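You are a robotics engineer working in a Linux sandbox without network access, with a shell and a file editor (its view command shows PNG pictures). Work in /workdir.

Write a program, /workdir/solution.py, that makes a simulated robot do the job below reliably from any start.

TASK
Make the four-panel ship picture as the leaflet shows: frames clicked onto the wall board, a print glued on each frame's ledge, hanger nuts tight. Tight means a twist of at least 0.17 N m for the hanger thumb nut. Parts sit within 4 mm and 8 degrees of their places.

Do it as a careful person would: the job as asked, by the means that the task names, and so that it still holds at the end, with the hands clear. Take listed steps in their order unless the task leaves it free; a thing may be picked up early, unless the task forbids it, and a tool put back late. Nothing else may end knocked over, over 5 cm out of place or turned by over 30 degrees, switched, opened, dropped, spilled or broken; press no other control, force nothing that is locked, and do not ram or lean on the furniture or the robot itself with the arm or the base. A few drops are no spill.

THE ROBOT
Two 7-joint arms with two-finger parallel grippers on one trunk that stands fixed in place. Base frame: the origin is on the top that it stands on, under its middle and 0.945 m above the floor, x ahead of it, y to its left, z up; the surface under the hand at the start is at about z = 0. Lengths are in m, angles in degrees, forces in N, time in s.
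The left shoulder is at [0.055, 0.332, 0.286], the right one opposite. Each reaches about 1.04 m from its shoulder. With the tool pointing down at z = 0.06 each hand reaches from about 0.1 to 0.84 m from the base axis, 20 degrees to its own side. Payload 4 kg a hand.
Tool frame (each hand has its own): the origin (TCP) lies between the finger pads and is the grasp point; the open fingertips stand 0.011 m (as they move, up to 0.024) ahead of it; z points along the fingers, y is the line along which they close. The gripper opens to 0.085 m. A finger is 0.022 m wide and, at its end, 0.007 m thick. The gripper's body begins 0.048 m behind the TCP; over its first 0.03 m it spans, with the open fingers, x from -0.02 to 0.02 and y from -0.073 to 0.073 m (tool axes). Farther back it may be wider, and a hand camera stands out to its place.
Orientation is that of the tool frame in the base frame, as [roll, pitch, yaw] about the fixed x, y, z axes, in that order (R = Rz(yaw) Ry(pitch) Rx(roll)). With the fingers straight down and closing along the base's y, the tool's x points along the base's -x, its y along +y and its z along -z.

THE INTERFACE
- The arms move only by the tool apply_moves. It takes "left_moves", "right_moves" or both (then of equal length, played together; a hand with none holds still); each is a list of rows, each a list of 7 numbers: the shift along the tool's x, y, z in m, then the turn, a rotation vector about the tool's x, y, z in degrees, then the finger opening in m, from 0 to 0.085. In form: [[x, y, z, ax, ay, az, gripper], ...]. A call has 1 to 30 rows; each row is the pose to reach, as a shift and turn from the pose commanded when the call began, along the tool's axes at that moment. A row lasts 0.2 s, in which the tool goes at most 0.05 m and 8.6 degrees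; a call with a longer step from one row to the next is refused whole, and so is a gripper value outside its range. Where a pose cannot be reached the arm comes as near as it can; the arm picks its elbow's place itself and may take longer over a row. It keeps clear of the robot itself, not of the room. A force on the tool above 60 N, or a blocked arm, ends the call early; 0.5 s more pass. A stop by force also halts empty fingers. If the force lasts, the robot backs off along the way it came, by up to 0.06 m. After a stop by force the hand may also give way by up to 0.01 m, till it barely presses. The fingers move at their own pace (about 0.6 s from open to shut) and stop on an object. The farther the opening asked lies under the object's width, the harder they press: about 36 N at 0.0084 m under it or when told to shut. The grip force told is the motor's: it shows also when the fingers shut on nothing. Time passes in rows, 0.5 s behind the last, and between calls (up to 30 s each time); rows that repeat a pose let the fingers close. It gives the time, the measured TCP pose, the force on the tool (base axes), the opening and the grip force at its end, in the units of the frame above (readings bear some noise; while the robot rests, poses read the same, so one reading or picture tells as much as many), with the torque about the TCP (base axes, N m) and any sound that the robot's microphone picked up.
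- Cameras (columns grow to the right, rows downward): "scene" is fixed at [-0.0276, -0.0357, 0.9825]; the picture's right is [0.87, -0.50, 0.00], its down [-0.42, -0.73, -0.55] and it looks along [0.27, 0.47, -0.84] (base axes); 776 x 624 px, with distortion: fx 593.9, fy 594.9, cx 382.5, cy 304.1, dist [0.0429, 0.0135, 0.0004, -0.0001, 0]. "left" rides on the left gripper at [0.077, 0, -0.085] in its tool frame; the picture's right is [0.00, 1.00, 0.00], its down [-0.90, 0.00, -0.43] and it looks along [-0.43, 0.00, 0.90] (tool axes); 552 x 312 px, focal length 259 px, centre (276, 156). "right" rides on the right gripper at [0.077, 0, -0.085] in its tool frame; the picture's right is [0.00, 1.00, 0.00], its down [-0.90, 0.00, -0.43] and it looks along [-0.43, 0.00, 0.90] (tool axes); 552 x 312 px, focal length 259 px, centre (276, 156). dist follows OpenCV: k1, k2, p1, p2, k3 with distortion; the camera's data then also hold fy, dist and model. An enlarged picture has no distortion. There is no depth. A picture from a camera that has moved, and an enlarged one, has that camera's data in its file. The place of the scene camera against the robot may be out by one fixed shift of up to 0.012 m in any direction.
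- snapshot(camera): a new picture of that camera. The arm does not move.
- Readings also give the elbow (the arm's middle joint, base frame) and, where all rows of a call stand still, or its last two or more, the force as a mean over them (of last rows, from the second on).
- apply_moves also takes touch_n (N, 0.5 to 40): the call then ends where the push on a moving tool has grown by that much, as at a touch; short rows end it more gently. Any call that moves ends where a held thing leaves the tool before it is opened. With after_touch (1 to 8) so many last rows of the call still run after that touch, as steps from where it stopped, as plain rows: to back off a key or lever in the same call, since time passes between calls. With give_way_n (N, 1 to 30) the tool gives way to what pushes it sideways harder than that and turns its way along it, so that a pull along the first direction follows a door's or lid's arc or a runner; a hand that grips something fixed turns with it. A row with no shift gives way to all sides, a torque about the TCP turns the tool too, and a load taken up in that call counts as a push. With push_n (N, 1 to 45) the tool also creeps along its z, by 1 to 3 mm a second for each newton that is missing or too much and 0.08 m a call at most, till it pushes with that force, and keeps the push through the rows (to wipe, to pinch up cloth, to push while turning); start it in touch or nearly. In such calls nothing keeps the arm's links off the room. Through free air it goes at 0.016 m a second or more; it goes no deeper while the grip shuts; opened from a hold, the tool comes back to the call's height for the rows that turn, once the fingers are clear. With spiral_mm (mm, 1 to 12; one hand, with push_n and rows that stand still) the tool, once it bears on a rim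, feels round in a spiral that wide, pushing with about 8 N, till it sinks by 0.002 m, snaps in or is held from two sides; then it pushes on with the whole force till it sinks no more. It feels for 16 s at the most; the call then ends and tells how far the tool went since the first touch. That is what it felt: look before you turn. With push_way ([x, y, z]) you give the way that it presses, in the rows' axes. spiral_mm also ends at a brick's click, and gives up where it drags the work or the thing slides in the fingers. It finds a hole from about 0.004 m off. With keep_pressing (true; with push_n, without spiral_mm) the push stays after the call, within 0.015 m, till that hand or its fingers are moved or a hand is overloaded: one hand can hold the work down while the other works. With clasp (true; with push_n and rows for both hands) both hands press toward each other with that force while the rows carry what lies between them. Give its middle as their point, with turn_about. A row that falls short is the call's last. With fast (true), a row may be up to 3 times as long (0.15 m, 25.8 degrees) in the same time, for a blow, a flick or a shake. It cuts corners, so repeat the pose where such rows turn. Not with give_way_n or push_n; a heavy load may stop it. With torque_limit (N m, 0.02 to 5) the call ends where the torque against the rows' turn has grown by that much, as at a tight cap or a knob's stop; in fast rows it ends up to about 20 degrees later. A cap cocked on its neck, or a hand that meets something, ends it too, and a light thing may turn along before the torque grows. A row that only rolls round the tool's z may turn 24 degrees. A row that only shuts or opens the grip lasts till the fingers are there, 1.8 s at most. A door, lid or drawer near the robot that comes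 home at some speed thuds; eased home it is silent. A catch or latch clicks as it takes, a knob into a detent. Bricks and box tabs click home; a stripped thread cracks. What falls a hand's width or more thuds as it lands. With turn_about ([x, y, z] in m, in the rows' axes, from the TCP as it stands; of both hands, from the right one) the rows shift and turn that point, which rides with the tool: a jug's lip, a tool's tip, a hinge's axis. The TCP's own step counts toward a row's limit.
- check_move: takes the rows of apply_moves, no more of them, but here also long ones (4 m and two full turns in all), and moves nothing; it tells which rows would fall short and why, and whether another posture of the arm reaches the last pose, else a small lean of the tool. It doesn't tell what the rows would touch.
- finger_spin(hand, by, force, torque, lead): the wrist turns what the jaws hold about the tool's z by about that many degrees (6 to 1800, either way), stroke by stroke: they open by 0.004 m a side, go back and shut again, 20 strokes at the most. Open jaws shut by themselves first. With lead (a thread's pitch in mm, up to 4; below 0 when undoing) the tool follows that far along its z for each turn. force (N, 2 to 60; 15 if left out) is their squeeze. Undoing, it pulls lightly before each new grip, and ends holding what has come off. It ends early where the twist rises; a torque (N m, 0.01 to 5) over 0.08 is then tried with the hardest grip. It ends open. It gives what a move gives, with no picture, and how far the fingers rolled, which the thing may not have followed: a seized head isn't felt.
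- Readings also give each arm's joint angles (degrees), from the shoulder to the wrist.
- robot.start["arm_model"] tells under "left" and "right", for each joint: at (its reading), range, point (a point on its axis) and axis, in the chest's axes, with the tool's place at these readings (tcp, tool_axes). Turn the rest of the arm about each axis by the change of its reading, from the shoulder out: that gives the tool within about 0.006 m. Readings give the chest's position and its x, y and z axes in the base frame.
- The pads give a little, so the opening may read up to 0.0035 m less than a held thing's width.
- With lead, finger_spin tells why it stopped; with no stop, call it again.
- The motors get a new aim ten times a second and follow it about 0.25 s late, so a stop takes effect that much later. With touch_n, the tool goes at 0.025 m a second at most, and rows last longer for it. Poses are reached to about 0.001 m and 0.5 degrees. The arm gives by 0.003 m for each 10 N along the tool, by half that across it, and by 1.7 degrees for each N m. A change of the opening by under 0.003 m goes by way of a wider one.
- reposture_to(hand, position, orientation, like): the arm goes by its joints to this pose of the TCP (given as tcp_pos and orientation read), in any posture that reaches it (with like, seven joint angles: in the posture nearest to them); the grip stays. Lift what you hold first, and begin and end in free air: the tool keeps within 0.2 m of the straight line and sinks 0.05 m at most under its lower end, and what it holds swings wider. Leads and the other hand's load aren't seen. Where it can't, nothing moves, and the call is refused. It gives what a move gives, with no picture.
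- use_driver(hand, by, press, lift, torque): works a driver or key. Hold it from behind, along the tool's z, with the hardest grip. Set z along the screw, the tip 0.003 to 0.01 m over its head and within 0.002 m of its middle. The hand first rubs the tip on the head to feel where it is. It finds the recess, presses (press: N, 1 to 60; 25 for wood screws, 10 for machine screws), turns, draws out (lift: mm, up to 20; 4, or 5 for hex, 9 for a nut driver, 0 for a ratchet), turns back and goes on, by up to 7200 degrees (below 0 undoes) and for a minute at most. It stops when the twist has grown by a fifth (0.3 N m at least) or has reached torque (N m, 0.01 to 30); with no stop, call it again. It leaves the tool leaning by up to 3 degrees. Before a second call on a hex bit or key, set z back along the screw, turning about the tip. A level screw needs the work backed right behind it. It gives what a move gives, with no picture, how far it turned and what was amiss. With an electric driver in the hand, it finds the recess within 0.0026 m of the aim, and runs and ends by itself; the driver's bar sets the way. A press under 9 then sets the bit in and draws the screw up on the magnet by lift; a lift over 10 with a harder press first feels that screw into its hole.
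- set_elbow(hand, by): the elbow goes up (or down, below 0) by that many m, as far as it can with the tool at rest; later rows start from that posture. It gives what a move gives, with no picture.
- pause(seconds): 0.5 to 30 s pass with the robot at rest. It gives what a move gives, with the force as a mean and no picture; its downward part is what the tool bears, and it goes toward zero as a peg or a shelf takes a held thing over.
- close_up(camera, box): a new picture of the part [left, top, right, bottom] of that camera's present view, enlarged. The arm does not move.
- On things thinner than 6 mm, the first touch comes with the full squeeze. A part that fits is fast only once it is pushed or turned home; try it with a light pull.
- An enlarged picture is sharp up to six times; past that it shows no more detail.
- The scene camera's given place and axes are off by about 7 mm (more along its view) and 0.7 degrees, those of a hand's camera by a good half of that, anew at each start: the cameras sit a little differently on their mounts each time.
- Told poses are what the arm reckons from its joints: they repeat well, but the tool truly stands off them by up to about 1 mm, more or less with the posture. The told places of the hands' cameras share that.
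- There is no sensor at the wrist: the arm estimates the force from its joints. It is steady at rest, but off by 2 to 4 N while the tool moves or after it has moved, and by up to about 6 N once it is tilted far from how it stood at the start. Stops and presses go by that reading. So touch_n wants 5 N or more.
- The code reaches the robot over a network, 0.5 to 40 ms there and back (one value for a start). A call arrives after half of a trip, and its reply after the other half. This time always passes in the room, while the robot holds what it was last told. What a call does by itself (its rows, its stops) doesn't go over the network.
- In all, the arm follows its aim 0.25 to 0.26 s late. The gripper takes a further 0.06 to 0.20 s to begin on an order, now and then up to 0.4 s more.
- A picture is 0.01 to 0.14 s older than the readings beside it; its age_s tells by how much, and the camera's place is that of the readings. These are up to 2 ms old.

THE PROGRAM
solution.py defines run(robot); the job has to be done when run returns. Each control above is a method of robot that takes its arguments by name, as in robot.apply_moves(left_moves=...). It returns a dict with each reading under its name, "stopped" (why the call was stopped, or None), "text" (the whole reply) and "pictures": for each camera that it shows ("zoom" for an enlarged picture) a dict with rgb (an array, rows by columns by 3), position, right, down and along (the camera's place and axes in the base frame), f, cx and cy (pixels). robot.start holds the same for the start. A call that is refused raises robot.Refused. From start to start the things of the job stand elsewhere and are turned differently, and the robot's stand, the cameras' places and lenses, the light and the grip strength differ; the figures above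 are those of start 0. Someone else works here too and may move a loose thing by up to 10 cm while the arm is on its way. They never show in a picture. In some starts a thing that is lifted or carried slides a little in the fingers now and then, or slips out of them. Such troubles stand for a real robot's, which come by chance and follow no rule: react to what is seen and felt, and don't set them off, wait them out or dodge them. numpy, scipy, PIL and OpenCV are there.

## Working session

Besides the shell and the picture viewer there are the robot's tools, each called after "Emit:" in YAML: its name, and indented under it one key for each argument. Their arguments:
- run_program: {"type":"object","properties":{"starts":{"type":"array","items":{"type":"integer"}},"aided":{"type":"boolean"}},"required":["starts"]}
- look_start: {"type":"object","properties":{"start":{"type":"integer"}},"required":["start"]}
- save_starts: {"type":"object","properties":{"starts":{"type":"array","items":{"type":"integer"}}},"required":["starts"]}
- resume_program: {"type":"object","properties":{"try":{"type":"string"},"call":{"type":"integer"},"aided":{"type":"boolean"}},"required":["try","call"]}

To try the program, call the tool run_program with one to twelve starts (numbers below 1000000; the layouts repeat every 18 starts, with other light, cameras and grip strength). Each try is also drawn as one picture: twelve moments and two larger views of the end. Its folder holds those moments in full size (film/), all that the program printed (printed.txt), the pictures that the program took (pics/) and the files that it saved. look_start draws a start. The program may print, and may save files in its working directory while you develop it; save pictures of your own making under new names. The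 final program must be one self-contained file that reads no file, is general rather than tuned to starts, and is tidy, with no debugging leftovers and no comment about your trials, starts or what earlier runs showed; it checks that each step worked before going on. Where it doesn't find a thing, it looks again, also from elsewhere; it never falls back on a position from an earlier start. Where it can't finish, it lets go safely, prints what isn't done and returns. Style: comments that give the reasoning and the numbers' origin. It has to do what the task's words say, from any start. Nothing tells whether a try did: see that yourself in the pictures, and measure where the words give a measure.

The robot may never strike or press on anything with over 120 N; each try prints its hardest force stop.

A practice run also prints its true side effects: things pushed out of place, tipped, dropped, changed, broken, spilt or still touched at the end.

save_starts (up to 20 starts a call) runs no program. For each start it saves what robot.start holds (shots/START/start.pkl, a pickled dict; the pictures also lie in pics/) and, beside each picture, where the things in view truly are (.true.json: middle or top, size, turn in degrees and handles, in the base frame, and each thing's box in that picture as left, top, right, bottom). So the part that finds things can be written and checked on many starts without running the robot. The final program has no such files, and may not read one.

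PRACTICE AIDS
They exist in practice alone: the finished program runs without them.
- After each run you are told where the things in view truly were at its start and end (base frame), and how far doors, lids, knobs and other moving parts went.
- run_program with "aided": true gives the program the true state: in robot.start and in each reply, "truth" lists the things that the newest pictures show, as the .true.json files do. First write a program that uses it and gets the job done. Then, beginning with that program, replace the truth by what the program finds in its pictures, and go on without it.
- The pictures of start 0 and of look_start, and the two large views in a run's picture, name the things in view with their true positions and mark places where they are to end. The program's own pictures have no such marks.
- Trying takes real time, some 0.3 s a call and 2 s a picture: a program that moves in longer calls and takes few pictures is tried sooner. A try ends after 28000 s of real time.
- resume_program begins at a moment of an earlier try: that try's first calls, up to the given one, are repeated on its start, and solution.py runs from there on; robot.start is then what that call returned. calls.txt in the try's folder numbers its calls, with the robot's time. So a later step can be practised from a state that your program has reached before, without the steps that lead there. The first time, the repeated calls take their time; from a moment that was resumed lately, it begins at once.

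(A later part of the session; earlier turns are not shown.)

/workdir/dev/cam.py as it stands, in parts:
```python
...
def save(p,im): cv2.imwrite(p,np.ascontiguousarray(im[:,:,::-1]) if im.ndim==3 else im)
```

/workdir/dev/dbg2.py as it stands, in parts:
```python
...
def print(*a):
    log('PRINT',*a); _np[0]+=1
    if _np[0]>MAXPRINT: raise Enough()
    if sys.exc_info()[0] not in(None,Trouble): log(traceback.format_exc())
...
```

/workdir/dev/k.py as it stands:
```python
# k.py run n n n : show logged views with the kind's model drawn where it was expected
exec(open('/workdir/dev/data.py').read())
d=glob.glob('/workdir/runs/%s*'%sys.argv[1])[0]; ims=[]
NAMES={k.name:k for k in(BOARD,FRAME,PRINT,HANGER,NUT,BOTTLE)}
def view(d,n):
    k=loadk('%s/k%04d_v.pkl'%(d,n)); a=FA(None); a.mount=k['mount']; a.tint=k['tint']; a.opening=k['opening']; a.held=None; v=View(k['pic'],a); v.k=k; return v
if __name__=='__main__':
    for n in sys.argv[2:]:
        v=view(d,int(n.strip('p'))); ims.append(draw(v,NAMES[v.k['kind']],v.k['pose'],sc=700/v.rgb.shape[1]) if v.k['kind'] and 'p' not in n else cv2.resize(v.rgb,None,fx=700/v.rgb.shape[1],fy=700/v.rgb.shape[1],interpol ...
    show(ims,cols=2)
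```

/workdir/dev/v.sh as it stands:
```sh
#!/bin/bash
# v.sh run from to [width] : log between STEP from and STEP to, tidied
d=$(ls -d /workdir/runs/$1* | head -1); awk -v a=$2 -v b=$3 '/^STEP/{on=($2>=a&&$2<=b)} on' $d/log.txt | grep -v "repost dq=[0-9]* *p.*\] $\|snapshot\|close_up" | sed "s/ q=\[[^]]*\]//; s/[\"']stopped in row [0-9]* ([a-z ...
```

```bash
cd /workdir; dev/v.sh 041_start175 13 13 170 | grep -av "repost\|~fit" | cut -c1-190 | head -90
```

```text
STEP 13 lay the wave print call 422 t 822
    ~<genexpr> board n=832 share=0.88/0.57 d=[-0.1,0,0.0] r=[0,0,0.1] | vs truth [0.2,0.1,-8.0] yaw 0.3 tilt 0/0
    ~<genexpr> board n=802 share=0.89/0.58 d=[-0.4,0,0.0] r=[0,0,0.0] | vs truth [0.3,0.4,-8.0] yaw 0.2 tilt 0/0
  #425 l t=826 1r[0,0,0,0,0,0,70.0]  p=[367.0,469.8,264.2] f=[1.7,1.3,-0.7] w=69.8 gf=0.0 tz=0.28 
    ~board_by_mark frame n=385 share=0.91/0.66 d=[0.8,0.7,0.0] r=[0,0,-0.1] | vs truth [0.5,-1.0,0.0] yaw 0.1 tilt 0/0
    ~pick wave print at [0.298,0.06,0.02] left cost 13 tilt 12 final True
  #428 l t=834 1r[0,0,0,0,0,0,70.0]  p=[306.4,362.6,105.6] f=[-1.6,1.4,1.1] w=69.8 gf=0.1 tz=0.15 
  #431 l t=839 1r[0.1,-0.4,0,0,0,0,70.0]  p=[315.1,56.8,110.7] f=[0.7,2.3,0.2] w=69.8 gf=0.1 tz=0.15 
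    ~reach_for print n=122 share=0.91/0.74 d=[0.1,-1.1,-1.6] r=[-0.1,-0.3,0.1] | vs truth [-0.9,-0.6,-1.6] yaw -0.5 tilt 0/0
  #433 l t=840 2r[0.6,2.0,49.9,0,0,0.2,70.0]  p=[305.2,57.2,61.3] f=[1.0,1.5,1.1] w=69.8 gf=0.0 tz=0.36 
    ~reach_for print n=122 share=0.96/0.71 d=[-0.1,-0.8,-1.5] r=[-0.1,0,0.1] | vs truth [-0.5,-0.5,-1.4] yaw -0.5 tilt 0/0
  #435 l t=842 8r[0.2,-0.1,30.0,0,0,0,70.0] T6 p=[299.4,58.4,32.0] f=[0.7,0.7,1.2] w=69.8 gf=0.1 tz=0.17 
  #436 l t=843 1r[0,0,0,0,0,0,54.0]  p=[299.0,58.6,32.0] f=[0.8,1.2,0.9] w=58.0 gf=16.7 tz=0.2 
  #437 l t=844 2r[-12.5,0,-58.7,0,0,0,54.0]  p=[299.2,58.2,92.1] f=[-0.2,1.2,0.1] w=58.0 gf=16.2 tz=0.01 
PRINT lay the wave print: the left arm was stopped: stopped (left hand): the held thing left the tool; the commanded pose is now the measured one
  #439 l t=849 4r[0,0,0,0,0,0,54.0]  p=[398.8,364.4,300.3] f=[-0.6,0.5,-0.2] w=54.0 gf=0.0 tz=0.28 
  #440 r t=850 4r[0,0,0,0,0,0,70.0]  p=[156.3,-589.7,367.9] f=[0.0,-0.6,0.2] w=70.6 gf=0.1 tz=-0.17 
    ~<genexpr> board n=726 share=0.88/0.60 d=[0,0,0.0] r=[0,0,-0.1] | vs truth [0.2,0.5,-8.0] yaw 0.1 tilt 0/0
    ~<genexpr> board n=681 share=0.87/0.59 d=[-0.1,-0.1,0.0] r=[0,0,-0.2] | vs truth [0.2,0.5,-8.0] yaw 0.1 tilt 0/0
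    ~seek wave print [0.403,0.365,0.002]
    ~inspect wave print from [403,365,2] False | vs truth [42.9,62.9,-17.5] yaw 11.2 tilt 0/141
    ~inspect wave print from [257,391,20] False | vs truth [-102.7,89.2,0.5] yaw 89.0 tilt 0/141
    ~inspect wave print from [363,304,12] False | vs truth [2.5,2.2,-7.5] yaw 8.7 tilt 0/141
    ~inspect wave print from [257,394,20] False | vs truth [-102.7,91.8,0.5] yaw 89.0 tilt 0/141
    ~inspect wave print from [348,394,20] False | vs truth [-12.0,91.8,0.5] yaw 89.0 tilt 0/141
    ~inspect wave print from [363,303,12] False | vs truth [2.5,1.1,-7.5] yaw 8.7 tilt 0/141
    ~inspect wave print from [-51,305,20] False | vs truth [-411.0,3.0,0.5] yaw 89.0 tilt 0/141
    ~inspect wave print from [-15,-14,20] False | vs truth [-374.7,-315.6,0.5] yaw -1.6 tilt 0/141
    ~inspect wave print from [631,280,20] False | vs truth [271.0,-21.8,0.5] yaw 89.0 tilt 0/141
    ~inspect wave print from [595,313,20] False | vs truth [234.7,10.9,0.5] yaw -1.6 tilt 0/141
    ~inspect wave print from [294,302,12] False | vs truth [-66.4,0,-7.5] yaw -1.6 tilt 0/141
    ~inspect wave print from [-51,243,20] False | vs truth [-411.0,-58.8,0.5] yaw 89.0 tilt 0/141
    ~inspect wave print from [-51,330,20] False | vs truth [-411.0,28.3,0.5] yaw 89.0 tilt 0/141
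    ~inspect wave print from [638,189,20] False | vs truth [278.2,-113.2,0.5] yaw 84.3 tilt 0/141
    ~inspect wave print from [-33,4,20] False | vs truth [-392.8,-297.7,0.5] yaw 43.1 tilt 0/141
    ~inspect wave print from [635,262,20] False | vs truth [274.6,-40.1,0.5] yaw -80.7 tilt 0/141
    ~inspect wave print from [638,-25,20] False | vs truth [278.2,-326.7,0.5] yaw 84.3 tilt 0/141
    ~inspect wave print from [315,302,12] False | vs truth [-44.6,-0.2,-7.5] yaw -1.6 tilt 0/141
    ~inspect wave print from [653,-175,20] False | vs truth [292.7,-476.8,0.5] yaw 84.3 tilt 0/141
    ~inspect wave print from [413,286,12] False | vs truth [53.3,-16.1,-7.5] yaw -77.2 tilt 0/141
    ~inspect wave print from [323,286,12] False | vs truth [-37.4,-16.1,-7.5] yaw -53.2 tilt 0/141
    ~inspect wave print from [297,319,12] False | vs truth [-62.7,16.6,-7.5] yaw -42.9 tilt 0/141
    ~inspect wave print from [402,333,12] False | vs truth [42.4,31.1,-7.5] yaw -77.2 tilt 0/141
    ~inspect wave print from [-15,18,20] False | vs truth [-374.7,-283.6,0.5] yaw 5.3 tilt 0/141
    ~inspect wave print from [635,-22,20] False | vs truth [274.6,-323.5,0.5] yaw 84.3 tilt 0/141
    ~inspect wave print from [638,102,20] False | vs truth [278.2,-200.2,0.5] yaw 84.3 tilt 0/141
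    ~inspect wave print from [61,1212,20] False | vs truth [-298.5,909.6,0.5] yaw -1.6 tilt 0/141
    ~inspect wave print from [631,1175,20] False | vs truth [271.0,873.3,0.5] yaw 87.8 tilt 0/141
    ~inspect wave print from [101,1172,20] False | vs truth [-258.6,869.7,0.5] yaw 87.8 tilt 0/141
    ~inspect wave print from [14,1135,20] False | vs truth [-345.7,833.3,0.5] yaw -1.6 tilt 0/141
    ~inspect wave print from [-51,1164,20] False | vs truth [-411.0,862.4,0.5] yaw 89.0 tilt 0/141
    ~inspect wave print from [47,1157,20] False | vs truth [-313.0,855.1,0.5] yaw 89.0 tilt 0/141
PRINT (lost wave print)
    ~seek print [0.305,0.363,0.002]
    ~inspect print from [305,363,2] False
    ~inspect print from [-51,320,20] False
    ~inspect print from [-51,327,20] False
    ~inspect print from [261,392,20] False
    ~inspect print from [363,301,12] False
    ~inspect print from [363,305,12] False
    ~inspect print from [-51,309,20] False
    ~inspect stern print from [261,393,20] True | vs truth [-39.4,-51.2,4.5] yaw -89.9 tilt 0/0
PRINT lay the wave print: the wave print is not to be found
  #645 l t=1466 4r[0,0,0,0,0,0,54.0]  p=[265.2,397.3,149.3] f=[0.6,0,0.3] w=54.0 gf=0.2 tz=-0.18 
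  #646 r t=1468 4r[0,0,0,0,0,0,70.0]  p=[156.3,-590.4,368.1] f=[-0.4,-1.0,-0.6] w=70.6 gf=0.0 tz=-0.06 
    ~<genexpr> board n=664 share=0.85/0.57 d=[-0.6,-0.4,0.0] r=[0,0,0.1] | vs truth [-0.1,1.1,-8.0] yaw 0.3 tilt 0/0
    ~<genexpr> board n=716 share=0.82/0.53 d=[0.3,0.6,0.0] r=[0,0,-0.3] | vs truth [0.9,0.2,-8.0] yaw -0.1 tilt 0/0
    ~seek stern print [0.266,0.4,0.038]
    ~inspect stern print from [266,400,38] True | vs truth [-43.6,-56.2,4.5] yaw -89.9 tilt 0/0
    ~seek wave print [0.403,0.365,0.002]
    ~inspect wave print from [403,365,2] False | vs truth [42.9,62.9,-17.5] yaw 11.2 tilt 0/141
    ~inspect wave print from [344,384,20] False | vs truth [-15.6,82.2,0.5] yaw -42.9 tilt 0/141
    ~inspect wave print from [363,304,12] False | vs truth [2.5,2.4,-7.5] yaw 8.7 tilt 0/141
    ~inspect wave print from [348,394,20] False | vs truth [-12.0,91.6,0.5] yaw 89.0 tilt 0/141
    ~inspect wave print from [363,303,12] False | vs truth [2.5,1.0,-7.5] yaw 8.7 tilt 0/141
    ~inspect wave print from [-51,306,20] False | vs truth [-411.0,3.8,0.5] yaw 89.0 tilt 0/141
    ~inspect wave print from [-15,9,20] False | vs truth [-374.7,-293.0,0.5] yaw -1.6 tilt 0/141
    ~inspect wave print from [602,310,20] False | vs truth [242.0,8.1,0.5] yaw 15.6 tilt 0/141
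    ~inspect wave print from [631,288,20] False | vs truth [271.0,-13.7,0.5] yaw 87.8 tilt 0/141
    ~inspect wave print from [406,343,12] True | vs truth [54.0,43.6,-17.5] yaw 88.8 tilt 0/141
PRINT lay the wave print: the wave print is out of reach
Traceback (most recent call last):
  File "solution.py",line 1616,in attempt
    how(*args)
    ~~~^^^^^^^
  File "solution.py",line 1758,in mount
    self.tip_over(part)
    ~~~~~~~~~~~~~^^^^^^
  File "solution.py",line 1785,in tip_over
    chosen = self.set_down(self.pick(part,self.plan(part,part.pose,leaning @ side,False)),leaning @ side)
```

```bash
cd /workdir; dev/v.sh 041_start182 11 11 170 | grep -av "repost dq.*gf=[0-9.]* tz=[-0-9.]* \[\]\|~fit" | cut -c1-190 | head -70; ls runs/041_start182 | head -50
```

```text
STEP 11 lay the stern print call 429 t 839
    ~<genexpr> board n=626 share=0.91/0.65 d=[0.3,0,0.0] r=[0,0,0.1] | vs truth [-0.1,-0.8,-8.0] yaw 0.2 tilt 0/0
    ~<genexpr> board n=627 share=0.91/0.65 d=[0.3,0,0.0] r=[0,0,0.1] | vs truth [-0.1,-0.7,-8.0] yaw 0.2 tilt 0/0
  #432 l t=844 1r[0,0,0,0,0,0,70.0]  p=[319.2,554.4,264.6] f=[-1.4,-1.0,1.6] w=70.5 gf=0.0 tz=0.02 
    ~board_by_mark frame n=385 share=0.89/0.70 d=[-1.3,1.0,0.0] r=[0,0,-0.0] | vs truth [0.1,1.0,0.0] yaw 0.2 tilt 0/0
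    ~pick stern print at [0.418,0.1,0.02] left cost 13 tilt 12 final True
  #435 l t=852 1r[0,0,0,0,0,0,70.0]  p=[302.3,457.4,105.4] f=[-0.3,1.0,0.5] w=70.5 gf=0.1 tz=0.09 
  #438 l t=857 1r[0.1,-0.3,0,0,0,0,70.0]  p=[435.8,99.2,110.4] f=[-0.3,0.2,1.6] w=70.5 gf=0.0 tz=0.08 
    ~reach_for print n=122 share=0.92/0.74 d=[0,-1.0,-1.4] r=[-0.3,0.2,0.2] | vs truth [-1.0,0.3,-1.8] yaw 0.2 tilt 0/0
  #440 l t=858 2r[0.2,-0.5,50.0,0,0,0,70.0]  p=[425.5,99.9,61.3] f=[0.2,-0.7,0.5] w=70.5 gf=0.1 tz=0.0 
    ~reach_for print n=122 share=0.98/0.70 d=[-0.1,-0.3,-0.8] r=[-0.3,-0.9,0.1] | vs truth [-0.9,0.3,-1.5] yaw 0.2 tilt 1/0
  #442 l t=860 8r[0,0,30.0,0,0,0,70.0] T6 p=[419.3,99.6,32.0] f=[0.6,-1.0,1.9] w=70.5 gf=0.1 tz=-0.03 
  #443 l t=861 1r[0,0,0,0,0,0,54.0]  p=[419.3,99.6,32.1] f=[0.4,-1.1,1.9] w=58.0 gf=12.0 tz=-0.03 
  #444 l t=862 3r[-12.5,0,-58.7,0,0,0,54.0]  p=[419.2,99.8,92.5] f=[1.0,1.4,1.1] w=58.0 gf=12.4 tz=0.0 
  #445 l t=865 repost dq=2  p=[490.0,213.8,334.2] f=[0.2,0.1,0.8] w=54.0 gf=0.2 tz=-0.01 ['heard: thud','stopped (left hand): the held thing left the tool; the commanded 
PRINT lay the stern print: the left arm was stopped: stopped (left hand): the held thing left the tool; the commanded pose is now the measured one
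  #446 l t=866 4r[0,0,0,0,0,0,54.0]  p=[490.1,213.7,334.2] f=[0.0,0.5,1.3] w=54.0 gf=0.1 tz=-0.01 
  #447 r t=868 4r[0,0,0,0,0,0,70.0]  p=[154.6,-589.6,369.1] f=[0.5,1.7,-2.0] w=70.5 gf=0.0 tz=0.04 
    ~<genexpr> board n=575 share=0.90/0.63 d=[-1.8,0.2,0.0] r=[0,0,-0.0] | vs truth [0.1,1.1,-8.0] yaw 0.2 tilt 0/0
    ~<genexpr> board n=568 share=0.90/0.62 d=[-1.8,0.2,0.0] r=[0,0,-0.1] | vs truth [0.1,1.1,-8.0] yaw 0.2 tilt 0/0
    ~seek stern print [0.496,0.214,0.002]
    ~inspect stern print from [496,214,2] False | vs truth [-40.4,-33.2,-10.5] yaw -85.4 tilt 0/173
    ~inspect stern print from [254,404,20] False | vs truth [-282.3,156.6,7.5] yaw 33.0 tilt 0/173
    ~inspect stern print from [254,436,20] False | vs truth [-282.3,189.3,7.5] yaw 33.0 tilt 0/173
    ~inspect stern print from [344,436,20] False | vs truth [-191.6,189.3,7.5] yaw 33.0 tilt 0/173
    ~inspect stern print from [537,244,12] True | vs truth [-0.1,0.2,-0.5] yaw 0.1 tilt 7/173
PRINT lay the stern print: the stern print is out of reach
Traceback (most recent call last):
  File "solution.py",line 1616,in attempt
    how(*args)
    ~~~^^^^^^^
  File "solution.py",line 1758,in mount
    self.tip_over(part)
    ~~~~~~~~~~~~~^^^^^^
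  File "solution.py",line 1785,in tip_over
    chosen = self.set_down(self.pick(part,self.plan(part,part.pose,leaning @ side,False)),leaning @ side)
                           ~~~~~~~~~^^^^^^^^^^^^^^^^^^^^^^^^^^^^^^^^^^^^^^^^^^^^^^^^^^^^^^^^^
  File "solution.py",line 2158,in _p
    return _pick(self,thing,plan)
  File "solution.py",line 1490,in pick
    self.reach_for(thing,plan)
    ~~~~~~~~~~~~~~^^^^^^^^^^^^^
  File "solution.py",line 1470,in reach_for
    raise OutOfReach("the %s is out of reach" % thing.name)
<run_path>.OutOfReach: the stern print is out of reach

  #465 l t=922 4r[0,0,0,0,0,0,54.0]  p=[492.2,217.5,110.0] f=[0.5,-0.4,0.1] w=54.0 gf=0.0 tz=0.08 
  #466 r t=924 4r[0,0,0,0,0,0,70.0]  p=[154.6,-589.6,369.1] f=[-0.6,1.3,0.1] w=70.5 gf=0.1 tz=-0.13 
    ~pick glue bottle at [0.377,0.275,0.062] left cost 13 tilt 60 final True
  #467 l t=927 1r[0,0,0,0,0,0,70.0]  p=[492.2,217.5,110.0] f=[0.6,0,0.5] w=69.9 gf=0.1 tz=-0.03 
  #470 l t=933 1r[0.2,0.4,0,0,0,0,70.0]  p=[356.7,208.0,100.4] f=[2.0,2.8,-1.1] w=69.9 gf=0.2 tz=0.1 
    ~reach_for glue bottle n=248 share=0.71/0.61 d=[-0.8,-1.8,0.4] r=[0.2,0.3,0.0] | vs truth [-0.1,-1.7,-0.1] yaw -0.0 tilt 0/0
  #472 l t=938 21r[0,-1.9,80.0,-0.9,0,0.5,70.0] T6 p=[375.4,275.0,60.6] f=[2.6,2.3,0.7] w=69.9 gf=0.1 tz=0.18 
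  #473 l t=940 1r[0,0,0,0,0,0,32.5]  p=[375.5,274.8,60.7] f=[2.5,2.8,0.9] w=37.6 gf=15.5 tz=0.15 
  #474 l t=940 2r[52.0,0,-30.0,0,0,0,32.5]  p=[375.2,274.9,121.2] f=[2.2,3.9,-2.5] w=37.6 gf=15.3 tz=0.28 
  #476 l t=945 20r[-69.0,0.5,40.2,0,0,0,32.5] T6 p=[380.1,202.7,78.7] f=[1.4,3.5,-0.3] w=37.6 gf=14.9 tz=0.14 [TOUCH
  #477 l t=946 1r[0,0,0,0,0,0,70.0]  p=[380.1,202.7,78.6] f=[1.8,3.9,-0.9] w=70.9 gf=0.0 tz=0.19 
  #478 l t=947 3r[0,0,-80.0,0,0,0,70.0]  p=[345.3,142.1,119.0] f=[1.0,4.4,-2.0] w=70.9 gf=0.1 tz=-0.08 
    ~<genexpr> board n=622 share=0.90/0.65 d=[1.2,-0.5,0.0] r=[0,0,0.1] | vs truth [-0.4,-0.1,-8.0] yaw 0.2 tilt 0/0
    ~<genexpr> board n=724 share=0.93/0.65 d=[-0.3,-0.4,0.0] r=[0,0,-0.1] | vs truth [-0.3,1.4,-8.0] yaw 0.1 tilt 0/0
PRINT lay the stern print: the stern print is out of reach
Traceback (most recent call last):
  File "solution.py",line 1616,in attempt
    how(*args)
    ~~~^^^^^^^
  File "solution.py",line 1758,in mount
    self.tip_over(part)
    ~~~~~~~~~~~~~^^^^^^
  File "solution.py",line 1785,in tip_over
    chosen = self.set_down(self.pick(part,self.plan(part,part.pose,leaning @ side,False)),leaning @ side)
calls.txt
film
film.png
k0004_v.pkl
k0006_v.pkl
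k0008_v.pkl
k0010_v.pkl
k0012_v.pkl
k0015_v.pkl
k0017_v.pkl
k0019_v.pkl
k0022_v.pkl
k0024_v.pkl
k0029_v.pkl
k0031_v.pkl
k0033_v.pkl
k0036_v.pkl
k0038_v.pkl
k0040_v.pkl
k0046_v.pkl
k0050_v.pkl
k0052_v.pkl
k0057_v.pkl
k0063_v.pkl
k0066_v.pkl
k0071_v.pkl
k0073_v.pkl
k0079_v.pkl
k0086_v.pkl
k0088_v.pkl
k0090_v.pkl
k0093_v.pkl
k0097_v.pkl
k0099_v.pkl
k0104_v.pkl
k0112_v.pkl
k0115_v.pkl
k0120_v.pkl
k0122_v.pkl
k0131_v.pkl
k0133_v.pkl
k0135_v.pkl
k0137_v.pkl
k0140_v.pkl
k0145_v.pkl
k0147_v.pkl
k0153_v.pkl
k0161_v.pkl
k0164_v.pkl
k0169_v.pkl
```

```bash
cd /workdir; cat dev/st.py; cat dev/kk.py; cat dev/dbg2.py | head -90; ls runs/041_start182 | grep state; ls runs/041_start175 | grep state
```

```text
# load a state file offline: job,i = state('038_start156',17)
import glob,sys,types,pickle,os
src=''.join(open(f).read() for f in sorted(glob.glob('/workdir/src/[0-9]*.py')))
exec(compile(src,'src','exec'))
np.set_printoptions(precision=3,suppress=True,linewidth=200)
KINDS=dict(BOARD=BOARD,FRAME=FRAME,PRINT=PRINT,HANGER=HANGER,NUT=NUT,BOTTLE=BOTTLE,HANGER_REST=HANGER_REST,PRINT_REST=PRINT_REST,LEAFLET=LEAFLET,PRINT_BACK=PRINT_BACK,STUD=STUD,MOUNTED_FRAME=MOUNTED_FRAME)
class Un(pickle.Unpickler):
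    def persistent_load(s,k): return framed(k[1]) if type(k) is tuple else None if k=='robot' else KINDS.get(k) or globals()[k]
    def find_class(s,m,n): return globals()[n] if 'run_path' in m else super().find_class(m,n)
def state(run,i):
    f=glob.glob('/workdir/runs/%s/state%02d_*.pkl'%(run,i))[0]
    return Un(open(f,'rb')).load()[0]
# kk.py name run:n run:n ... : views (gamma) with true pose drawn; suffix p = plain
import sys; A=sys.argv[1:]; sys.argv=['','035']
exec(open('/workdir/dev/k.py').read().split("if __name__")[0])
for a in A[1:]:
    r,n=a.split(':'); v=view(glob.glob('/workdir/runs/%s*'%r)[0],int(n.strip('pg'))); v.rgb=255*(v.rgb/255)**.6; sc=760/v.rgb.shape[1]
    if 'p' in n: ims.append(cv2.resize(v.rgb,None,fx=sc,fy=sc,interpolation=cv2.INTER_CUBIC)); continue
    c=[u for u in v.k['truth'] if A[0] in u['name']]; p=v.k['pose'] if v.k['pose'] is not None else v.tool
    u=min(c,key=lambda u:norm(u['centre']-p[:3,3])); kind=KIND[u['name']]; P=p if 'g' in n else tpose(u)
    if kind is BOARD: P[2,3]=.007
    ims.append(draw(v,kind,P,sc=sc))
show(ims,cols=2)

# ---- job debugging: logs, state for resuming
import traceback
RESUME=None
class Enough(BaseException): pass
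MAXCALLS=1300; MAXPRINT=14; _np=[0]
def print(*a):
    log('PRINT',*a); _np[0]+=1
    if _np[0]>MAXPRINT: raise Enough()
    if sys.exc_info()[0] not in(None,Trouble): log(traceback.format_exc())
KINDS=dict(BOARD=BOARD,FRAME=FRAME,PRINT=PRINT,HANGER=HANGER,NUT=NUT,BOTTLE=BOTTLE,HANGER_REST=HANGER_REST,PRINT_REST=PRINT_REST,LEAFLET=LEAFLET,PRINT_BACK=PRINT_BACK,STUD=STUD,MOUNTED_FRAME=MOUNTED_FRAME)
class Pk(pickle.Pickler):
    def persistent_id(s,o):
        if isinstance(o,Kind): return next((k for k,v in KINDS.items() if v is o),None) or ('framed',[float(l[0][:,0].mean()) for l in o.loops[9:]])
        if isinstance(o,Spy): return 'robot'
        if isinstance(o,type) and o.__name__ in('Job','Arm','Room','Scout','Thing','Chain','Grip') and o is globals()[o.__name__]: return o.__name__
class Un(pickle.Unpickler):
    def persistent_load(s,k): return framed(k[1]) if type(k) is tuple else s.robot if k=='robot' else KINDS.get(k) or globals()[k]
import sys,types
def _reg():
    m=sys.modules.setdefault(Job.__module__,types.ModuleType(Job.__module__))
    for k in('Job','Arm','Room','Scout','Thing','Chain','Grip'): setattr(m,k,globals()[k])
def nearest(robot,name,p):
    c=[u for u in robot.truth or [] if 'size' in u and name.split()[-1] in u['name'] and ('rest' in u['name'])==('rest' in name) and ('print' not in name or u['name']==name)]
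    return min(c,key=lambda u:norm(np.array(u['centre'])-p[:3,3]),default=None)
_match=View.match
def _m(self,kind,pose,reach,*a,**k):
    r=_match(self,kind,pose,reach,*a,**k); f=sys._getframe(1).f_code.co_name
    if f=='locate': f=sys._getframe(2).f_code.co_name
    if f not in('find','calibrate','fit_mount','<listcomp>','find_leaflet','fit') or f=='<listcomp>' and sys._getframe(2).f_code.co_name!='fit_mount':
        d=inverse(pose)@r[1]; s=f'    ~{f} {kind.name} n={len(r[0][0].points)} share={r[2]:.2f}/{r[3]:.2f} d={np.round(d[:3,3]*1e3,1).tolist()} r={np.round(rotvec_of(d),1).tolist()}'
        u=nearest(self.arm.robot,kind.name if kind is not PRINT else ' print',r[1]) if kind is not PRINT else min([u for u in self.arm.robot.truth or [] if u['name'].endswith(' print')],key=lambda u:norm(np.array(u['centre'])-r[1][:3,3]),default=None)
        if u: s+=f" | vs truth {np.round((r[1][:3,3]-u['centre'])*1e3,1).tolist()} yaw {wrap(yaw_of(r[1])-u['yaw'],kind.period):.1f} tilt {tilt_of(r[1]):.0f}/{u['tilt']}"
        log(s)
    return r
View.match=_m
_tu=Arm.true_up
def _t(self,pose):
    e=lambda: (np.round((self.pose-pose)[:3,3]*1e3,1).tolist(),np.round(rotvec_of(inverse(pose)@self.pose),1).tolist())
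    a=e(); _tu(self,pose); log('    ~true_up',a,'->',e())
Arm.true_up=_t
_pick=Mover.pick
def _p(self,thing,plan):
    if plan.arm: log(f'    ~pick {thing.name} at {np.round(thing.pose[:3,3],3).tolist()} {plan.arm.side} cost {plan.cost:.0f} tilt {180-tilt_of(plan.pose):.0f} final {plan.grip.final}')
    return _pick(self,thing,plan)
Mover.pick=_p
_feel=Job.feel
def _f(self,*a):
    r=_feel(self,*a); log('    ~feel high %.1f'%(r[1]*1e3)); return r
Job.feel=_f
def report(job):
    robot=job.arms[0].robot; robot.snapshot(camera='scene'); b=[u for u in robot.truth or [] if u['name']=='wall board']
    if not b: return
    B=inverse(flat(*b[0]['centre'][:2],0,b[0]['yaw']))
    log('    ~on board:',[(u['name'].split()[-2][:5],*np.round(carry(B,u['centre'])*1e3).astype(int).tolist(),round(wrap(u['yaw']-b[0]['yaw'])),u['tilt']) for u in robot.truth if 'tilt' in u and u is not b[0] and (np.abs(carry(B,u['centre'])[:2])<[.185,.11]).all()])
_ins=Scout.inspect
def _i(self,thing):
    p=thing.pose; r=_ins(self,thing); rb=self.room.arms[0].robot; s=f'    ~inspect {thing.name} from {np.round(p[:3,3]*1e3).astype(int).tolist()} {r}'
    u=nearest(rb,thing.name,thing.pose)
    if u: s+=f" | vs truth {np.round((thing.pose[:3,3]-u['centre'])*1e3,1).tolist()} yaw {wrap(yaw_of(thing.pose)-u['yaw'],thing.kind.period):.1f} tilt {tilt_of(thing.pose):.0f}/{u['tilt']}"
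    log(s); return r
Scout.inspect=_i
_seek=Scout.seek; _miss=[0]
def _sk(self,thing):
    log('    ~seek',thing.name,np.round(thing.pose[:3,3],3).tolist()); r=_seek(self,thing)
    if not r:
        log('PRINT (lost %s)'%thing.name); _miss[0]+=1
        if _miss[0]>2: raise Enough()
    return r
Scout.seek=_sk
def run(robot):
  try:
    _reg(); spy=Spy(robot)
    if RESUME:
        u=Un(open(RESUME,'rb')); u.robot=spy; job,i,spy.n,start=u.load(); spy.start=start
    else: job,i=Job(spy),0
    steps=job.steps()
    while i<len(steps):
        Pk(open('state%02d_call%d.pkl'%(i,spy.n),'wb')).dump((job,i,spy.n,spy.start))
        log('STEP',i,steps[i][0],'call',spy.n,'t',round(spy.last.get('time_s',0)))
        if 'SKIP' in globals() and i in SKIP: i+=1; continue
        if 'HOOK' in globals() and HOOK(job,i): return
        if 'SKIP' in globals() and i in SKIP: i+=1; continue
        if not job.attempt(*steps[i]): log('FAILED'); break
        if i==0:
            for t in job.room.things:
                if t.kind is not PRINT_REST and spy.alltruth: log('    ~'+cmp(spy,t))
            json.dump([u for u in spy.alltruth.values() if 'yaw' in u],open('truth.json','w'))
        i+=1
    job.attempt('clear',job.clear_hands); report(job); log('END',i,len(steps))
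state00_call0.pkl
state01_call38.pkl
state02_call61.pkl
state03_call110.pkl
state04_call159.pkl
state05_call183.pkl
state06_call312.pkl
state07_call329.pkl
state08_call368.pkl
state09_call386.pkl
state10_call411.pkl
state11_call429.pkl
state00_call0.pkl
state01_call38.pkl
state02_call62.pkl
state03_call86.pkl
state04_call107.pkl
state05_call151.pkl
state06_call262.pkl
state07_call279.pkl
state08_call317.pkl
state09_call335.pkl
state10_call362.pkl
state11_call380.pkl
state12_call404.pkl
state13_call422.pkl
```

```bash
cd /workdir; cat src/20_kin.py; cat src/15_parts.py
```

```text
# ---------------------------------------------------------------- kinematics and room

def tip_ahead(opening):
    """How far the fingertips stand ahead of the TCP: they swing on 57 mm links."""
    return np.sqrt(0.0571 ** 2 - (opening / 2 - 0.0049) ** 2) - 0.0327


class Chain:
    """One arm's joints. Stretched upright, their axes alternate between z and y."""

    ELBOWS = np.array([0.0, -20, 20, -45, 45, -70, 70])  # third-joint angles to choose from

    def __init__(self, start, side):
        model = start["arm_model"][side]
        points = np.vstack([model["point"], model["tcp"]]) + start["chest position"]
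        axes = np.array(model["axis"], float)
        for i in range(7):
            back = Rotation.from_rotvec(-model["at"][i] * axes[i] / norm(axes[i]), degrees=True)
            points[i + 1:] = points[i] + back.apply(points[i + 1:] - points[i])
            axes[i:] = back.apply(axes[i:])
        self.signs = np.sign(axes.sum(axis=1))
        self.limits = np.array(model["range"], float)
        self.foot = points[0]
        self.links = np.diff(points, axis=0)

    def forward(self, joints):
        """Places of the joints (n, 7, 3) and poses of the tool (n, 4, 4)."""
        joints = np.atleast_2d(joints)
        pose, places = shift(*self.foot)[None].repeat(len(joints), 0), []
        for i in range(7):
            places.append(pose[:, :3, 3])
            pose = pose @ turn("zy"[i % 2], self.signs[i] * joints[:, i]) @ shift(*self.links[i])
        return np.stack(places, 1), pose @ turn("z", 180)

    def solve(self, poses, elbow, flip):
        """Joint angles for tool poses, given the third joint and the wrist's sense (+1 or -1).

        Closed form: the distance of the wrist fixes joint 4, its direction joints 1 and 2, and
        what is left of the turn joints 5 to 7. All three arguments broadcast; NaN is no reach.
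        """
        upper, fore = self.links[1:3, 2].sum(), self.links[3:5, 2].sum()
        a, b = self.links[0:2, 1].sum(), self.links[2:4, 1].sum()  # sideways steps in the arm
        wrist = poses[..., :3, 3] - poses[..., :3, 2] * self.links[5:, 2].sum()
        x, y, z = np.moveaxis(wrist - self.foot - UP * self.links[0, 2], -1, 0)
        t3 = np.radians(elbow * self.signs[2])
        rest = x * x + y * y + z * z - a * a - b * b - upper ** 2 - fore ** 2 - 2 * a * b * np.cos(t3)
        u, v = 2 * upper * fore, 2 * a * fore * np.sin(t3)
        with np.errstate(invalid="ignore"):
            t4 = np.arctan2(v, u) + np.arccos(rest / np.hypot(u, v))
            vx = fore * np.sin(t4) * np.cos(t3) - b * np.sin(t3)
            vy = fore * np.sin(t4) * np.sin(t3) + b * np.cos(t3) + a
            out = np.sqrt(x * x + y * y - vy * vy)
        t2 = np.arctan2(out, z) - np.arctan2(vx, upper + fore * np.cos(t4))
        t1 = np.arctan2(y, x) - np.arctan2(vy, out)
        first = np.degrees(np.broadcast_arrays(t1, t2, t3, t4))
        arm = turn("z", first[0]) @ turn("y", first[1]) @ turn("z", first[2]) @ turn("y", first[3])
        w = np.swapaxes(arm[..., :3, :3], -1, -2) @ (poses @ turn("z", 180))[..., :3, :3]
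        last = np.degrees(np.broadcast_arrays(
            np.arctan2(flip * w[..., 1, 2], flip * w[..., 0, 2]),
            flip * np.arccos(np.clip(w[..., 2, 2], -1, 1)),
            np.arctan2(flip * w[..., 2, 1], -flip * w[..., 2, 0])))
        return wrap(np.stack(np.broadcast_arrays(*first, *last), -1) * self.signs)

    def slack(self, joints):
        """Degrees to the nearest stop; a nearly stretched elbow or wrist counts as one."""
        room = np.minimum(joints - self.limits[:, 0], self.limits[:, 1] - joints).min(-1)
        stretched = np.minimum(joints[..., 3] - 15, np.abs(joints[..., 5]) - 8)
        return np.nan_to_num(np.minimum(room, stretched), nan=-1.0)


# The arm is covered with balls, rows of (x, y, z, radius). Six each lie along upper arm and
# forearm; those of wrist, gripper body and cameras are in the tool frame.
FOOT_RADIUS = 0.048
LINK_RADII = [0.052, 0.046, 0.046, 0.048, 0.055, 0.068, 0.055, 0.044, 0.042, 0.042, 0.05, 0.056]
HAND_BALLS = np.array([
    [0, 0, -0.26, 0.044], [0, 0, -0.21, 0.042], [0, 0, -0.16, 0.042], [0, 0, -0.12, 0.043],
    [0, 0, -0.085, 0.039], [0.052, 0.026, -0.155, 0.026], [0.052, -0.026, -0.155, 0.026],
    [0.05, 0, -0.11, 0.02], [0.083, 0, -0.096, 0.024]])
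BODY_BALLS = len(LINK_RADII) + len(HAND_BALLS)  # all further ones are fingers or what they hold
NO_LOAD = np.empty((0, 4))


def hand_balls(opening, load=NO_LOAD):
    half, tip = opening / 2, tip_ahead(opening)
    finger = [[0, 0.03 + 0.55 * half, -0.055, 0.022], [0, half + 0.012, tip - 0.048, 0.017],
              [0, half + 0.004, tip - 0.024, 0.011]]
    finger += [[x, half + 0.0035, tip - 0.004, 0.004] for x in (-0.007, 0, 0.007)]
    return np.vstack([HAND_BALLS, finger, np.multiply(finger, [1, -1, 1, 1]), load])


def fingertips(tools, *openings):
    """Corners of the fingers' ends, for one tool pose or several."""
    corners = [[x, side * (opening / 2 + y), tip_ahead(opening), 1] for opening in openings
               for x in (-0.011, 0.011) for y in (0, 0.007) for side in (1, -1)]
    return (corners @ np.swapaxes(tools, -1, -2))[..., :3]


def box_balls(pose, size):
    """Balls that roughly fill a box."""
    radius = max(min(size) / 2, 0.008)
    rows = [np.linspace(-1, 1, int(s / 0.04) + 2) * (s - radius) / 2 if s > 2.1 * radius else [0] for s in size]
    return np.array([[*carry(pose, point), radius] for point in itertools.product(*rows)])


def to_segment(points, a, b):
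    a, b = np.asarray(a, float), np.asarray(b, float)
    along = np.clip(((points - a) * (b - a)).sum(-1) / ((b - a) ** 2).sum(-1), 0, 1)
    return norm(points - a - along[..., None] * (b - a))


def to_box(points, pose, size):
    beyond = np.abs(carry(inverse(pose), points)) - np.divide(size, 2)
    return norm(np.maximum(beyond, 0)) + np.minimum(beyond.max(-1), 0)


class Room:
    """What the arms have to keep clear of."""

    CLUTTER = 0.04  # no flat thing on the bench stands higher: a frame on the board is 0.036

    def __init__(self):
        self.leaflet = None  # middle of its foot, x pointing to the wall behind it
        self.things = []
        self.arms = []

    def over(self, thing, pose):
        """The things that reach higher than this one does at that pose, and so may hide a part of it."""
        return [t for t in self.things if t is not thing and t.top > pose[2, 3] + thing.kind.rise(pose)]

    def under(self, thing, pose):
        """The thing, and all that lies lower than it does at that pose."""
        return [t for t in self.things if t is thing or t.top < pose[2, 3] - thing.kind.rise(pose) + 0.002]

    def distance(self, points, skip):
        """From points to the wall, the leaflets, the robot's mast and the standing bottle."""
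        # Until the leaflet is seen, it may stand anywhere along a wall that is close by.
        foot = shift(0.39) if self.leaflet is None else self.leaflet
        x, y, z = np.moveaxis(carry(inverse(foot), points), -1, 0)
        # The sheet, 0.42 wide, leans back at 62 degrees up to 0.265; its stand reaches 0.193 back
        # to the wall. The leaflet of the next job begins 0.8 to the right.
        beside = -1.0 if self.leaflet is None else np.minimum(np.abs(y) - 0.212, y + 0.8)
        found = np.maximum(np.maximum(0.475 * z - 0.88 * x, z - 0.268), beside)
        found = np.minimum(found, foot[0, 3] + 0.195 - points[..., 0])
        if self.leaflet is not None:
            found = np.minimum(found, 1.0 - y)  # the side wall
        for a, b, radius in (([0.06, 0, 0.09], [-0.08, 0, 0.07], 0.05),
                             ([0, 0, 0.1], [-0.25, 0, 0.95], 0.04),
                             ([-0.15, -0.05, 0.95], [-0.15, 0.05, 0.95], 0.13)):
            found = np.minimum(found, to_segment(points, a, b) - radius)
        for thing in self.things:
            if thing.size[2] > self.CLUTTER and thing not in skip:
                found = np.minimum(found, to_box(points, thing.pose, thing.size))
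        return found

    def clearance(self, arm, joints, balls, working=False, skip=()):
        """Least free distance for each posture.

        On the way the whole arm has to stay over the clutter. When working, fingers and load may go
        down between the things; those in skip are the ones that they are meant to touch.
        """
        places, tool = arm.chain.forward(joints)
        along = np.linspace(0, 1, 7)[1:, None]
        links = [places[:, None, i] + along * (places[:, None, i + 2] - places[:, None, i])
                 for i in (1, 3)]
        hand = balls[:, :3] @ np.swapaxes(tool[:, :3, :3], 1, 2) + tool[:, None, :3, 3]
        points = np.concatenate(links + [hand], 1)
        radii = np.r_[LINK_RADII, balls[:, 3]]
        found = self.distance(points, skip)
        for other in self.arms:
            if other is arm:
                column = to_segment(hand, arm.chain.foot * [1, 1, 0], places[0, 1]) - FOOT_RADIUS
                upper = to_segment(hand, places[:, None, 1], places[:, None, 3]) - 0.055
                found[:, len(LINK_RADII):] = np.minimum(found[:, len(LINK_RADII):],
                                                        np.minimum(column, upper))
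            else:  # an arm in skip is going to be parked by then
                for a, b, radius in other.capsules(other.home if other in skip else other.joints):
                    found = np.minimum(found, to_segment(points, a, b) - radius)
        if not working:
            return (np.minimum(found, points[..., 2] - self.CLUTTER) - radii).min(1)
        found[:, :BODY_BALLS] = np.minimum(found, points[..., 2] - 0.015)[:, :BODY_BALLS]
        for thing in self.things:
            if thing not in skip:
                # Next to low things, whose places are well known, 8 mm less room will do.
                near = to_box(hand, thing.pose, thing.size) + 0.008
                found[:, len(LINK_RADII):] = np.minimum(found[:, len(LINK_RADII):], near)
        return (found - radii).min(1)


# ---------------------------------------------------------------- the parts

def rectangle(width, length, x=0.0, y=0.0):
    return np.array([[-1, -1], [1, -1], [1, 1], [-1, 1]]) * [width / 2, length / 2] + [x, y]


def circle(diameter, x=0.0, y=0.0, corners=20):
    angle = np.linspace(0, 2 * np.pi, corners, endpoint=False)
    return np.c_[np.cos(angle), np.sin(angle)] * diameter / 2 + [x, y]


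def ramp(value, low, high):
    return np.clip((value - low) / (high - low), 0, 1)


class Kind:
    """A sort of thing: its box, its edges and its colour.

    loops are (corners, top, foot), heights over the underside; the first is the outline, the others
    are of another colour; steps are loops within one colour. A hole's corners run clockwise. foot is
    None where only the top edge shows. colour rates pixels by (red - green) and (green - blue), both as parts of the brightness,
    and by the brightness; the bench is (0, 0, 1). The thing looks the same every period degrees.
    """

    def __init__(self, name, size, period=180, colour=None, loops=(), steps=(), rests_at=0.0,
                 faintest=0.02, blur=0.0003):
        self.name, self.size, self.period, self.colour = name, np.array(size), period, colour
        self.loops = loops or [(rectangle(*size[:2]), size[2], 0.0)]
        self.discs = [self.loops[0], *steps]
        self.rests_at = rests_at  # height of its underside as it is laid out
        self.faintest = faintest  # the least contrast that counts as an edge
        self.blur = blur  # the most that a search may blur it: close edges bear little, grain and pictures need much
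        self.radius = norm(self.size[:2]) / 2
        samples = []  # points on the edges; the edge's direction; the way to the side face's other edge
        for corners, top, foot in [*self.loops, *steps]:
            for a, b in zip(corners, np.roll(corners, -1, 0)):
                along = np.r_[b - a, 0] / norm(b - a)
                count = int(norm(b - a) / np.clip(self.radius / 20, 0.0015, 0.005)) + 1
                for part in (np.arange(count) + 1) / (count + 1):
                    for z, other in [(top, top)] if foot is None else [(top, foot), (foot, top)]:
                        samples.append([[*(a + part * (b - a)), z - size[2] / 2], along, UP * (other - z)])
        self.points, self.tangents, self.sides = np.swapaxes(samples, 0, 1)

    def rise(self, pose):
        """How high its middle is over what it lies on; the measure that stands most nearly upright counts."""
        return self.size[np.abs(pose[2, :3]).argmax()] / 2

    def edges(self, eye, focal):
        """Points, directions and worth of the edges seen from eye. The two of a thin side face run together."""
        sight = eye - self.points
        facing = (np.cross(self.tangents, UP) * sight).sum(1) / norm(sight)
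        side = facing * norm(self.sides) * focal / norm(sight)  # its width in pixels
        seen = (side > 0.6) | (self.sides[:, 2] <= 0)
        return self.points[seen], self.tangents[seen], np.where((side > 0.6) & (side < 2.5), 0.25, 1)[seen]


class Knob(Kind):
    """A thing of stacked discs that may be seen from any side; its last loop is the bore."""

    def edges(self, eye, focal):
        sight = self.points + np.arange(0.0005, 0.03, 0.001)[:, None, None] * (eye - self.points) / norm(eye)
        out, up = norm(sight[..., :2]), sight[..., 2] + self.size[2] / 2
        inside = [(out < 0.96 * norm(corners[0])) & (foot < up) & (up < top) for corners, top, foot in self.discs]
        seen = ~np.any(inside, (0, 1))
        return self.points[seen], self.tangents[seen], np.ones(seen.sum())


class Round(Kind):
    """A thing of upright round pieces, each given by its y and the (radius, height) of its corners."""

    def __init__(self, name, size, pieces, colour=None, loops=()):
        super().__init__(name, size, 1, colour, loops, blur=0.01)
        angle = np.radians(np.arange(0, 360, 10))
        outward = np.c_[np.cos(angle), np.sin(angle), 0 * angle]
        self.skins = []  # grids of points and their normals
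        for y, piece in pieces:
            piece, rings = np.array(piece) - [0, size[2] / 2], []
            slopes = np.r_[-np.pi / 2, -np.arctan2(*np.diff(piece, axis=0).T), np.pi / 2]
            for i, corner in enumerate(piece):
                rings += [(*corner, slope) for slope in np.linspace(slopes[i], slopes[i + 1], 4)]
                if i + 1 < len(piece):
                    count = int(norm(piece[i + 1] - corner) / 0.002)
                    rings += [(*p, slopes[i + 1]) for p in np.linspace(corner, piece[i + 1], count + 2)[1:-1]]
            radius, z, slope = np.array(rings).T[:, :, None, None]
            self.skins.append((radius * outward + z * UP + [0, y, 0], np.cos(slope) * outward + np.sin(slope) * UP))

    def edges(self, eye, focal):
        """Its outline is where the skin turns away from the eye."""
        points, tangents = [], []
        for skin, normals in self.skins:
            facing = (normals * (eye - skin)).sum(-1)
            turns = (facing * np.roll(facing, 1, 1) < 0) | (facing * np.vstack([facing[:1], facing[:-1]]) < 0)
            points.append(skin[turns])
            tangents.append(np.cross(normals[turns], eye - skin[turns]))
        points, tangents = np.vstack(points), np.vstack(tangents)
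        sight = points + np.arange(0.005, 0.1, 0.005)[:, None, None] * (eye - points) / norm(eye - points)[:, None]
        inside = (norm(sight[..., :2]) < self.size[0] / 2 - 0.002) & (np.abs(sight[..., 2] + 0.023) < 0.037)
        seen = ~inside.any(0)  # the body hides what lies behind it
        return points[seen], tangents[seen] / norm(tangents[seen])[:, None], np.ones(seen.sum())


def wooden(red, yellow, bright):
    return ramp(red + yellow, 0.1, 0.26)


def brassy(red, yellow, bright):
    return ramp(yellow, 0.22, 0.45)


def printed(red, yellow, bright):
    """The prints are blue all over, but for the red ship."""
    return np.maximum(ramp(-yellow, 0.03, 0.13), ramp(red - yellow, 0.1, 0.3))


# All sizes are measured on the parts; a frame's outline lies under a chamfer of 1.5 mm.
# The board's x runs along its row of frames, its y to the edge
# with the studs; each frame clicks over two clips.
SLOTS = (np.arange(4) - 1.5) * 0.089
SLOT_Y = -0.018
CLIPS = list(itertools.product(SLOTS, (SLOT_Y - 0.0505, SLOT_Y + 0.0505)))
STUDS = (-0.12, 0.12)
STUD_Y = 0.0905
BOARD = Kind("board", (0.37, 0.2, 0.014), 360, wooden,
             [(rectangle(0.37, 0.2), 0.014, 0.0)] + [(rectangle(0.0443, 0.0183, *at), 0.0197, 0.014) for at in CLIPS],
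             faintest=0.035, blur=0.01)  # its grain has faint edges everywhere
FRAME = Kind("frame", (0.073, 0.148, 0.022), 180, lambda red, yellow, bright: ramp(-red - yellow, 0.06, 0.24),
             [(rectangle(0.073, 0.148), 0.0205, 0.0), (rectangle(0.045, 0.12)[::-1], 0.017, 0.0)],
             [(rectangle(0.061, 0.136)[::-1], 0.022, 0.017)])
# On the board, the clips hide the foot of a frame's window.
MOUNTED_FRAME = Kind("frame", FRAME.size, 180, FRAME.colour,
                     [FRAME.loops[0], (*FRAME.loops[1][:2], None)], FRAME.discs[1:])
PRINT = Kind("print", (0.058, 0.133, 0.005), 180, printed, rests_at=0.018, blur=0.01)
PRINT_BACK = Kind("print", PRINT.size, 180, wooden, rests_at=0.01, blur=0.01)  # one that has fallen on its face
HANGER = Kind("hanger", (0.022, 0.052, 0.004), 360, brassy, [(rectangle(0.0214, 0.0514), 0.004, 0.0)] + [
    (circle(d + 0.0002, 0, y)[::-1], 0.004, 0.0) for d, y in ((0.009, 0.017), (0.0075, -0.004), (0.0056, -0.018))])
NUT = Knob("nut", (0.025, 0.025, 0.014), 30, brassy,  # a head on a collar
           [(circle(0.0252, corners=12), 0.014, 0.004), (circle(0.0065)[::-1], 0.014, 0.0)],
           [(circle(0.0135), 0.004, 0.0)])
BOTTLE = Round("glue bottle", (0.038, 0.038, 0.125),
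               [(0, [(0.0165, 0), (0.019, 0.003), (0.019, 0.072), (0.0165, 0.079), (0.011, 0.085)]),
                (0, [(0.0099, 0.0857), (0.0099, 0.0955), (0.0041, 0.1), (0.0015, 0.126)])],
               lambda red, yellow, bright: ramp(-yellow, 0.15, 0.33),  # it is found by its violet cap
               [(circle(0.019), 0.095, None), (circle(0.038), 0.075, 0.0)])
STUD = Round("stud", (0.006, 0.032, 0.016),  # with the pin beside it
             [(0, [(0.003, 0), (0.003, 0.0148), (0.0018, 0.016)]),
              (-0.014, [(0.002, 0), (0.002, 0.003), (0.0012, 0.0038)])])
HANGER_REST = Kind("hanger rest", (0.024, 0.15, 0.01), 180, wooden, blur=0.01)
PRINT_REST = Kind("print rest", (0.082, 0.157, 0.008), 180, wooden)  # the share of its base under one print
LEAFLET = Kind("leaflet", (0.3, 0.42, 0.002), blur=0.01)
LEAFLET_FOOT = Kind("leaflet", (0.03, 0.42, 0.006), 180,  # the white strip along its lower edge
                    lambda red, yellow, bright: ramp(-red - yellow, 0.02, 0.09) * ramp(bright, 0.6, 0.9))
LEAN = turn("y", -62) @ shift(0.15)  # from the middle of the leaflet's foot to that of its sheet


class Thing:
    """Something on the bench; its pose is that of the middle of its box."""

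    def __init__(self, kind, pose, name=None):
        self.kind, self.pose, self.size, self.name = kind, pose, kind.size, name or kind.name
        self.doubtful = kind in (HANGER, PRINT)  # needs a close look; from afar their ends look alike
        self.eyes = []  # where it was looked at from: a look that is repeated is taken from elsewhere
        self.snags = []  # where fingertips were stopped on their way to it
        self.motifs = Counter()  # of a print: how many views showed which
        self.marks = []  # of a print: points of its picture, and their looks, from each close view

    def identify(self, view, votes=1):
        """Names a print after what most views of it have shown, and turns its pose to have y to the sky."""
        if self.kind is PRINT and not self.marks:
            motif, self.pose = view.motif(self.pose)
            self.motifs[motif] += votes
            self.name = self.motifs.most_common(1)[0][0]

    def learn(self, view):
        if self.kind is PRINT and len(self.marks) < 3:
            self.marks.append(view.marks(self.pose))

    @property
    def traceable(self):
        return self.kind is PRINT and bool(self.marks)

    @property
    def foot(self):
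        return self.pose[2, 3] - self.kind.rise(self.pose)

    @property
    def top(self):
        return self.pose[2, 3] + self.kind.rise(self.pose)
```

```bash
cd /workdir; ls runs/041_start182/film runs/041_start175/film; python - <<'E'
from PIL import Image
import glob
ims=[]
for r in ('041_start182','041_start175'):
    f=sorted(glob.glob('/workdir/runs/%s/film/*'%r)); print(f[-3:])
    for x in f[-2:]:
        im=Image.open(x).convert('RGB'); im=im.resize((800,int(800*im.size[1]/im.size[0]))); ims.append(im)
h=max(i.size[1] for i in ims)
o=Image.new('RGB',(1600,2*h))
for i,im in enumerate(ims): o.paste(im,((i%2)*800,(i//2)*h))
o.save('/workdir/v/m.png')
E
```

```text
runs/041_start175/film:
00_0s.png
01_65s.png
02_114s.png
03_226s.png
04_316s.png
05_436s.png
06_606s.png
07_843s.png
08_1110s.png
09_1369s.png
10_1602s.png
11_1711s.png

runs/041_start182/film:
00_0s.png
01_46s.png
02_98s.png
03_160s.png
04_199s.png
05_252s.png
06_354s.png
07_442s.png
08_548s.png
09_677s.png
10_930s.png
11_1009s.png
['/workdir/runs/041_start182/film/09_677s.png', '/workdir/runs/041_start182/film/10_930s.png', '/workdir/runs/041_start182/film/11_1009s.png']
['/workdir/runs/041_start175/film/09_1369s.png', '/workdir/runs/041_start175/film/10_1602s.png', '/workdir/runs/041_start175/film/11_1711s.png']
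```

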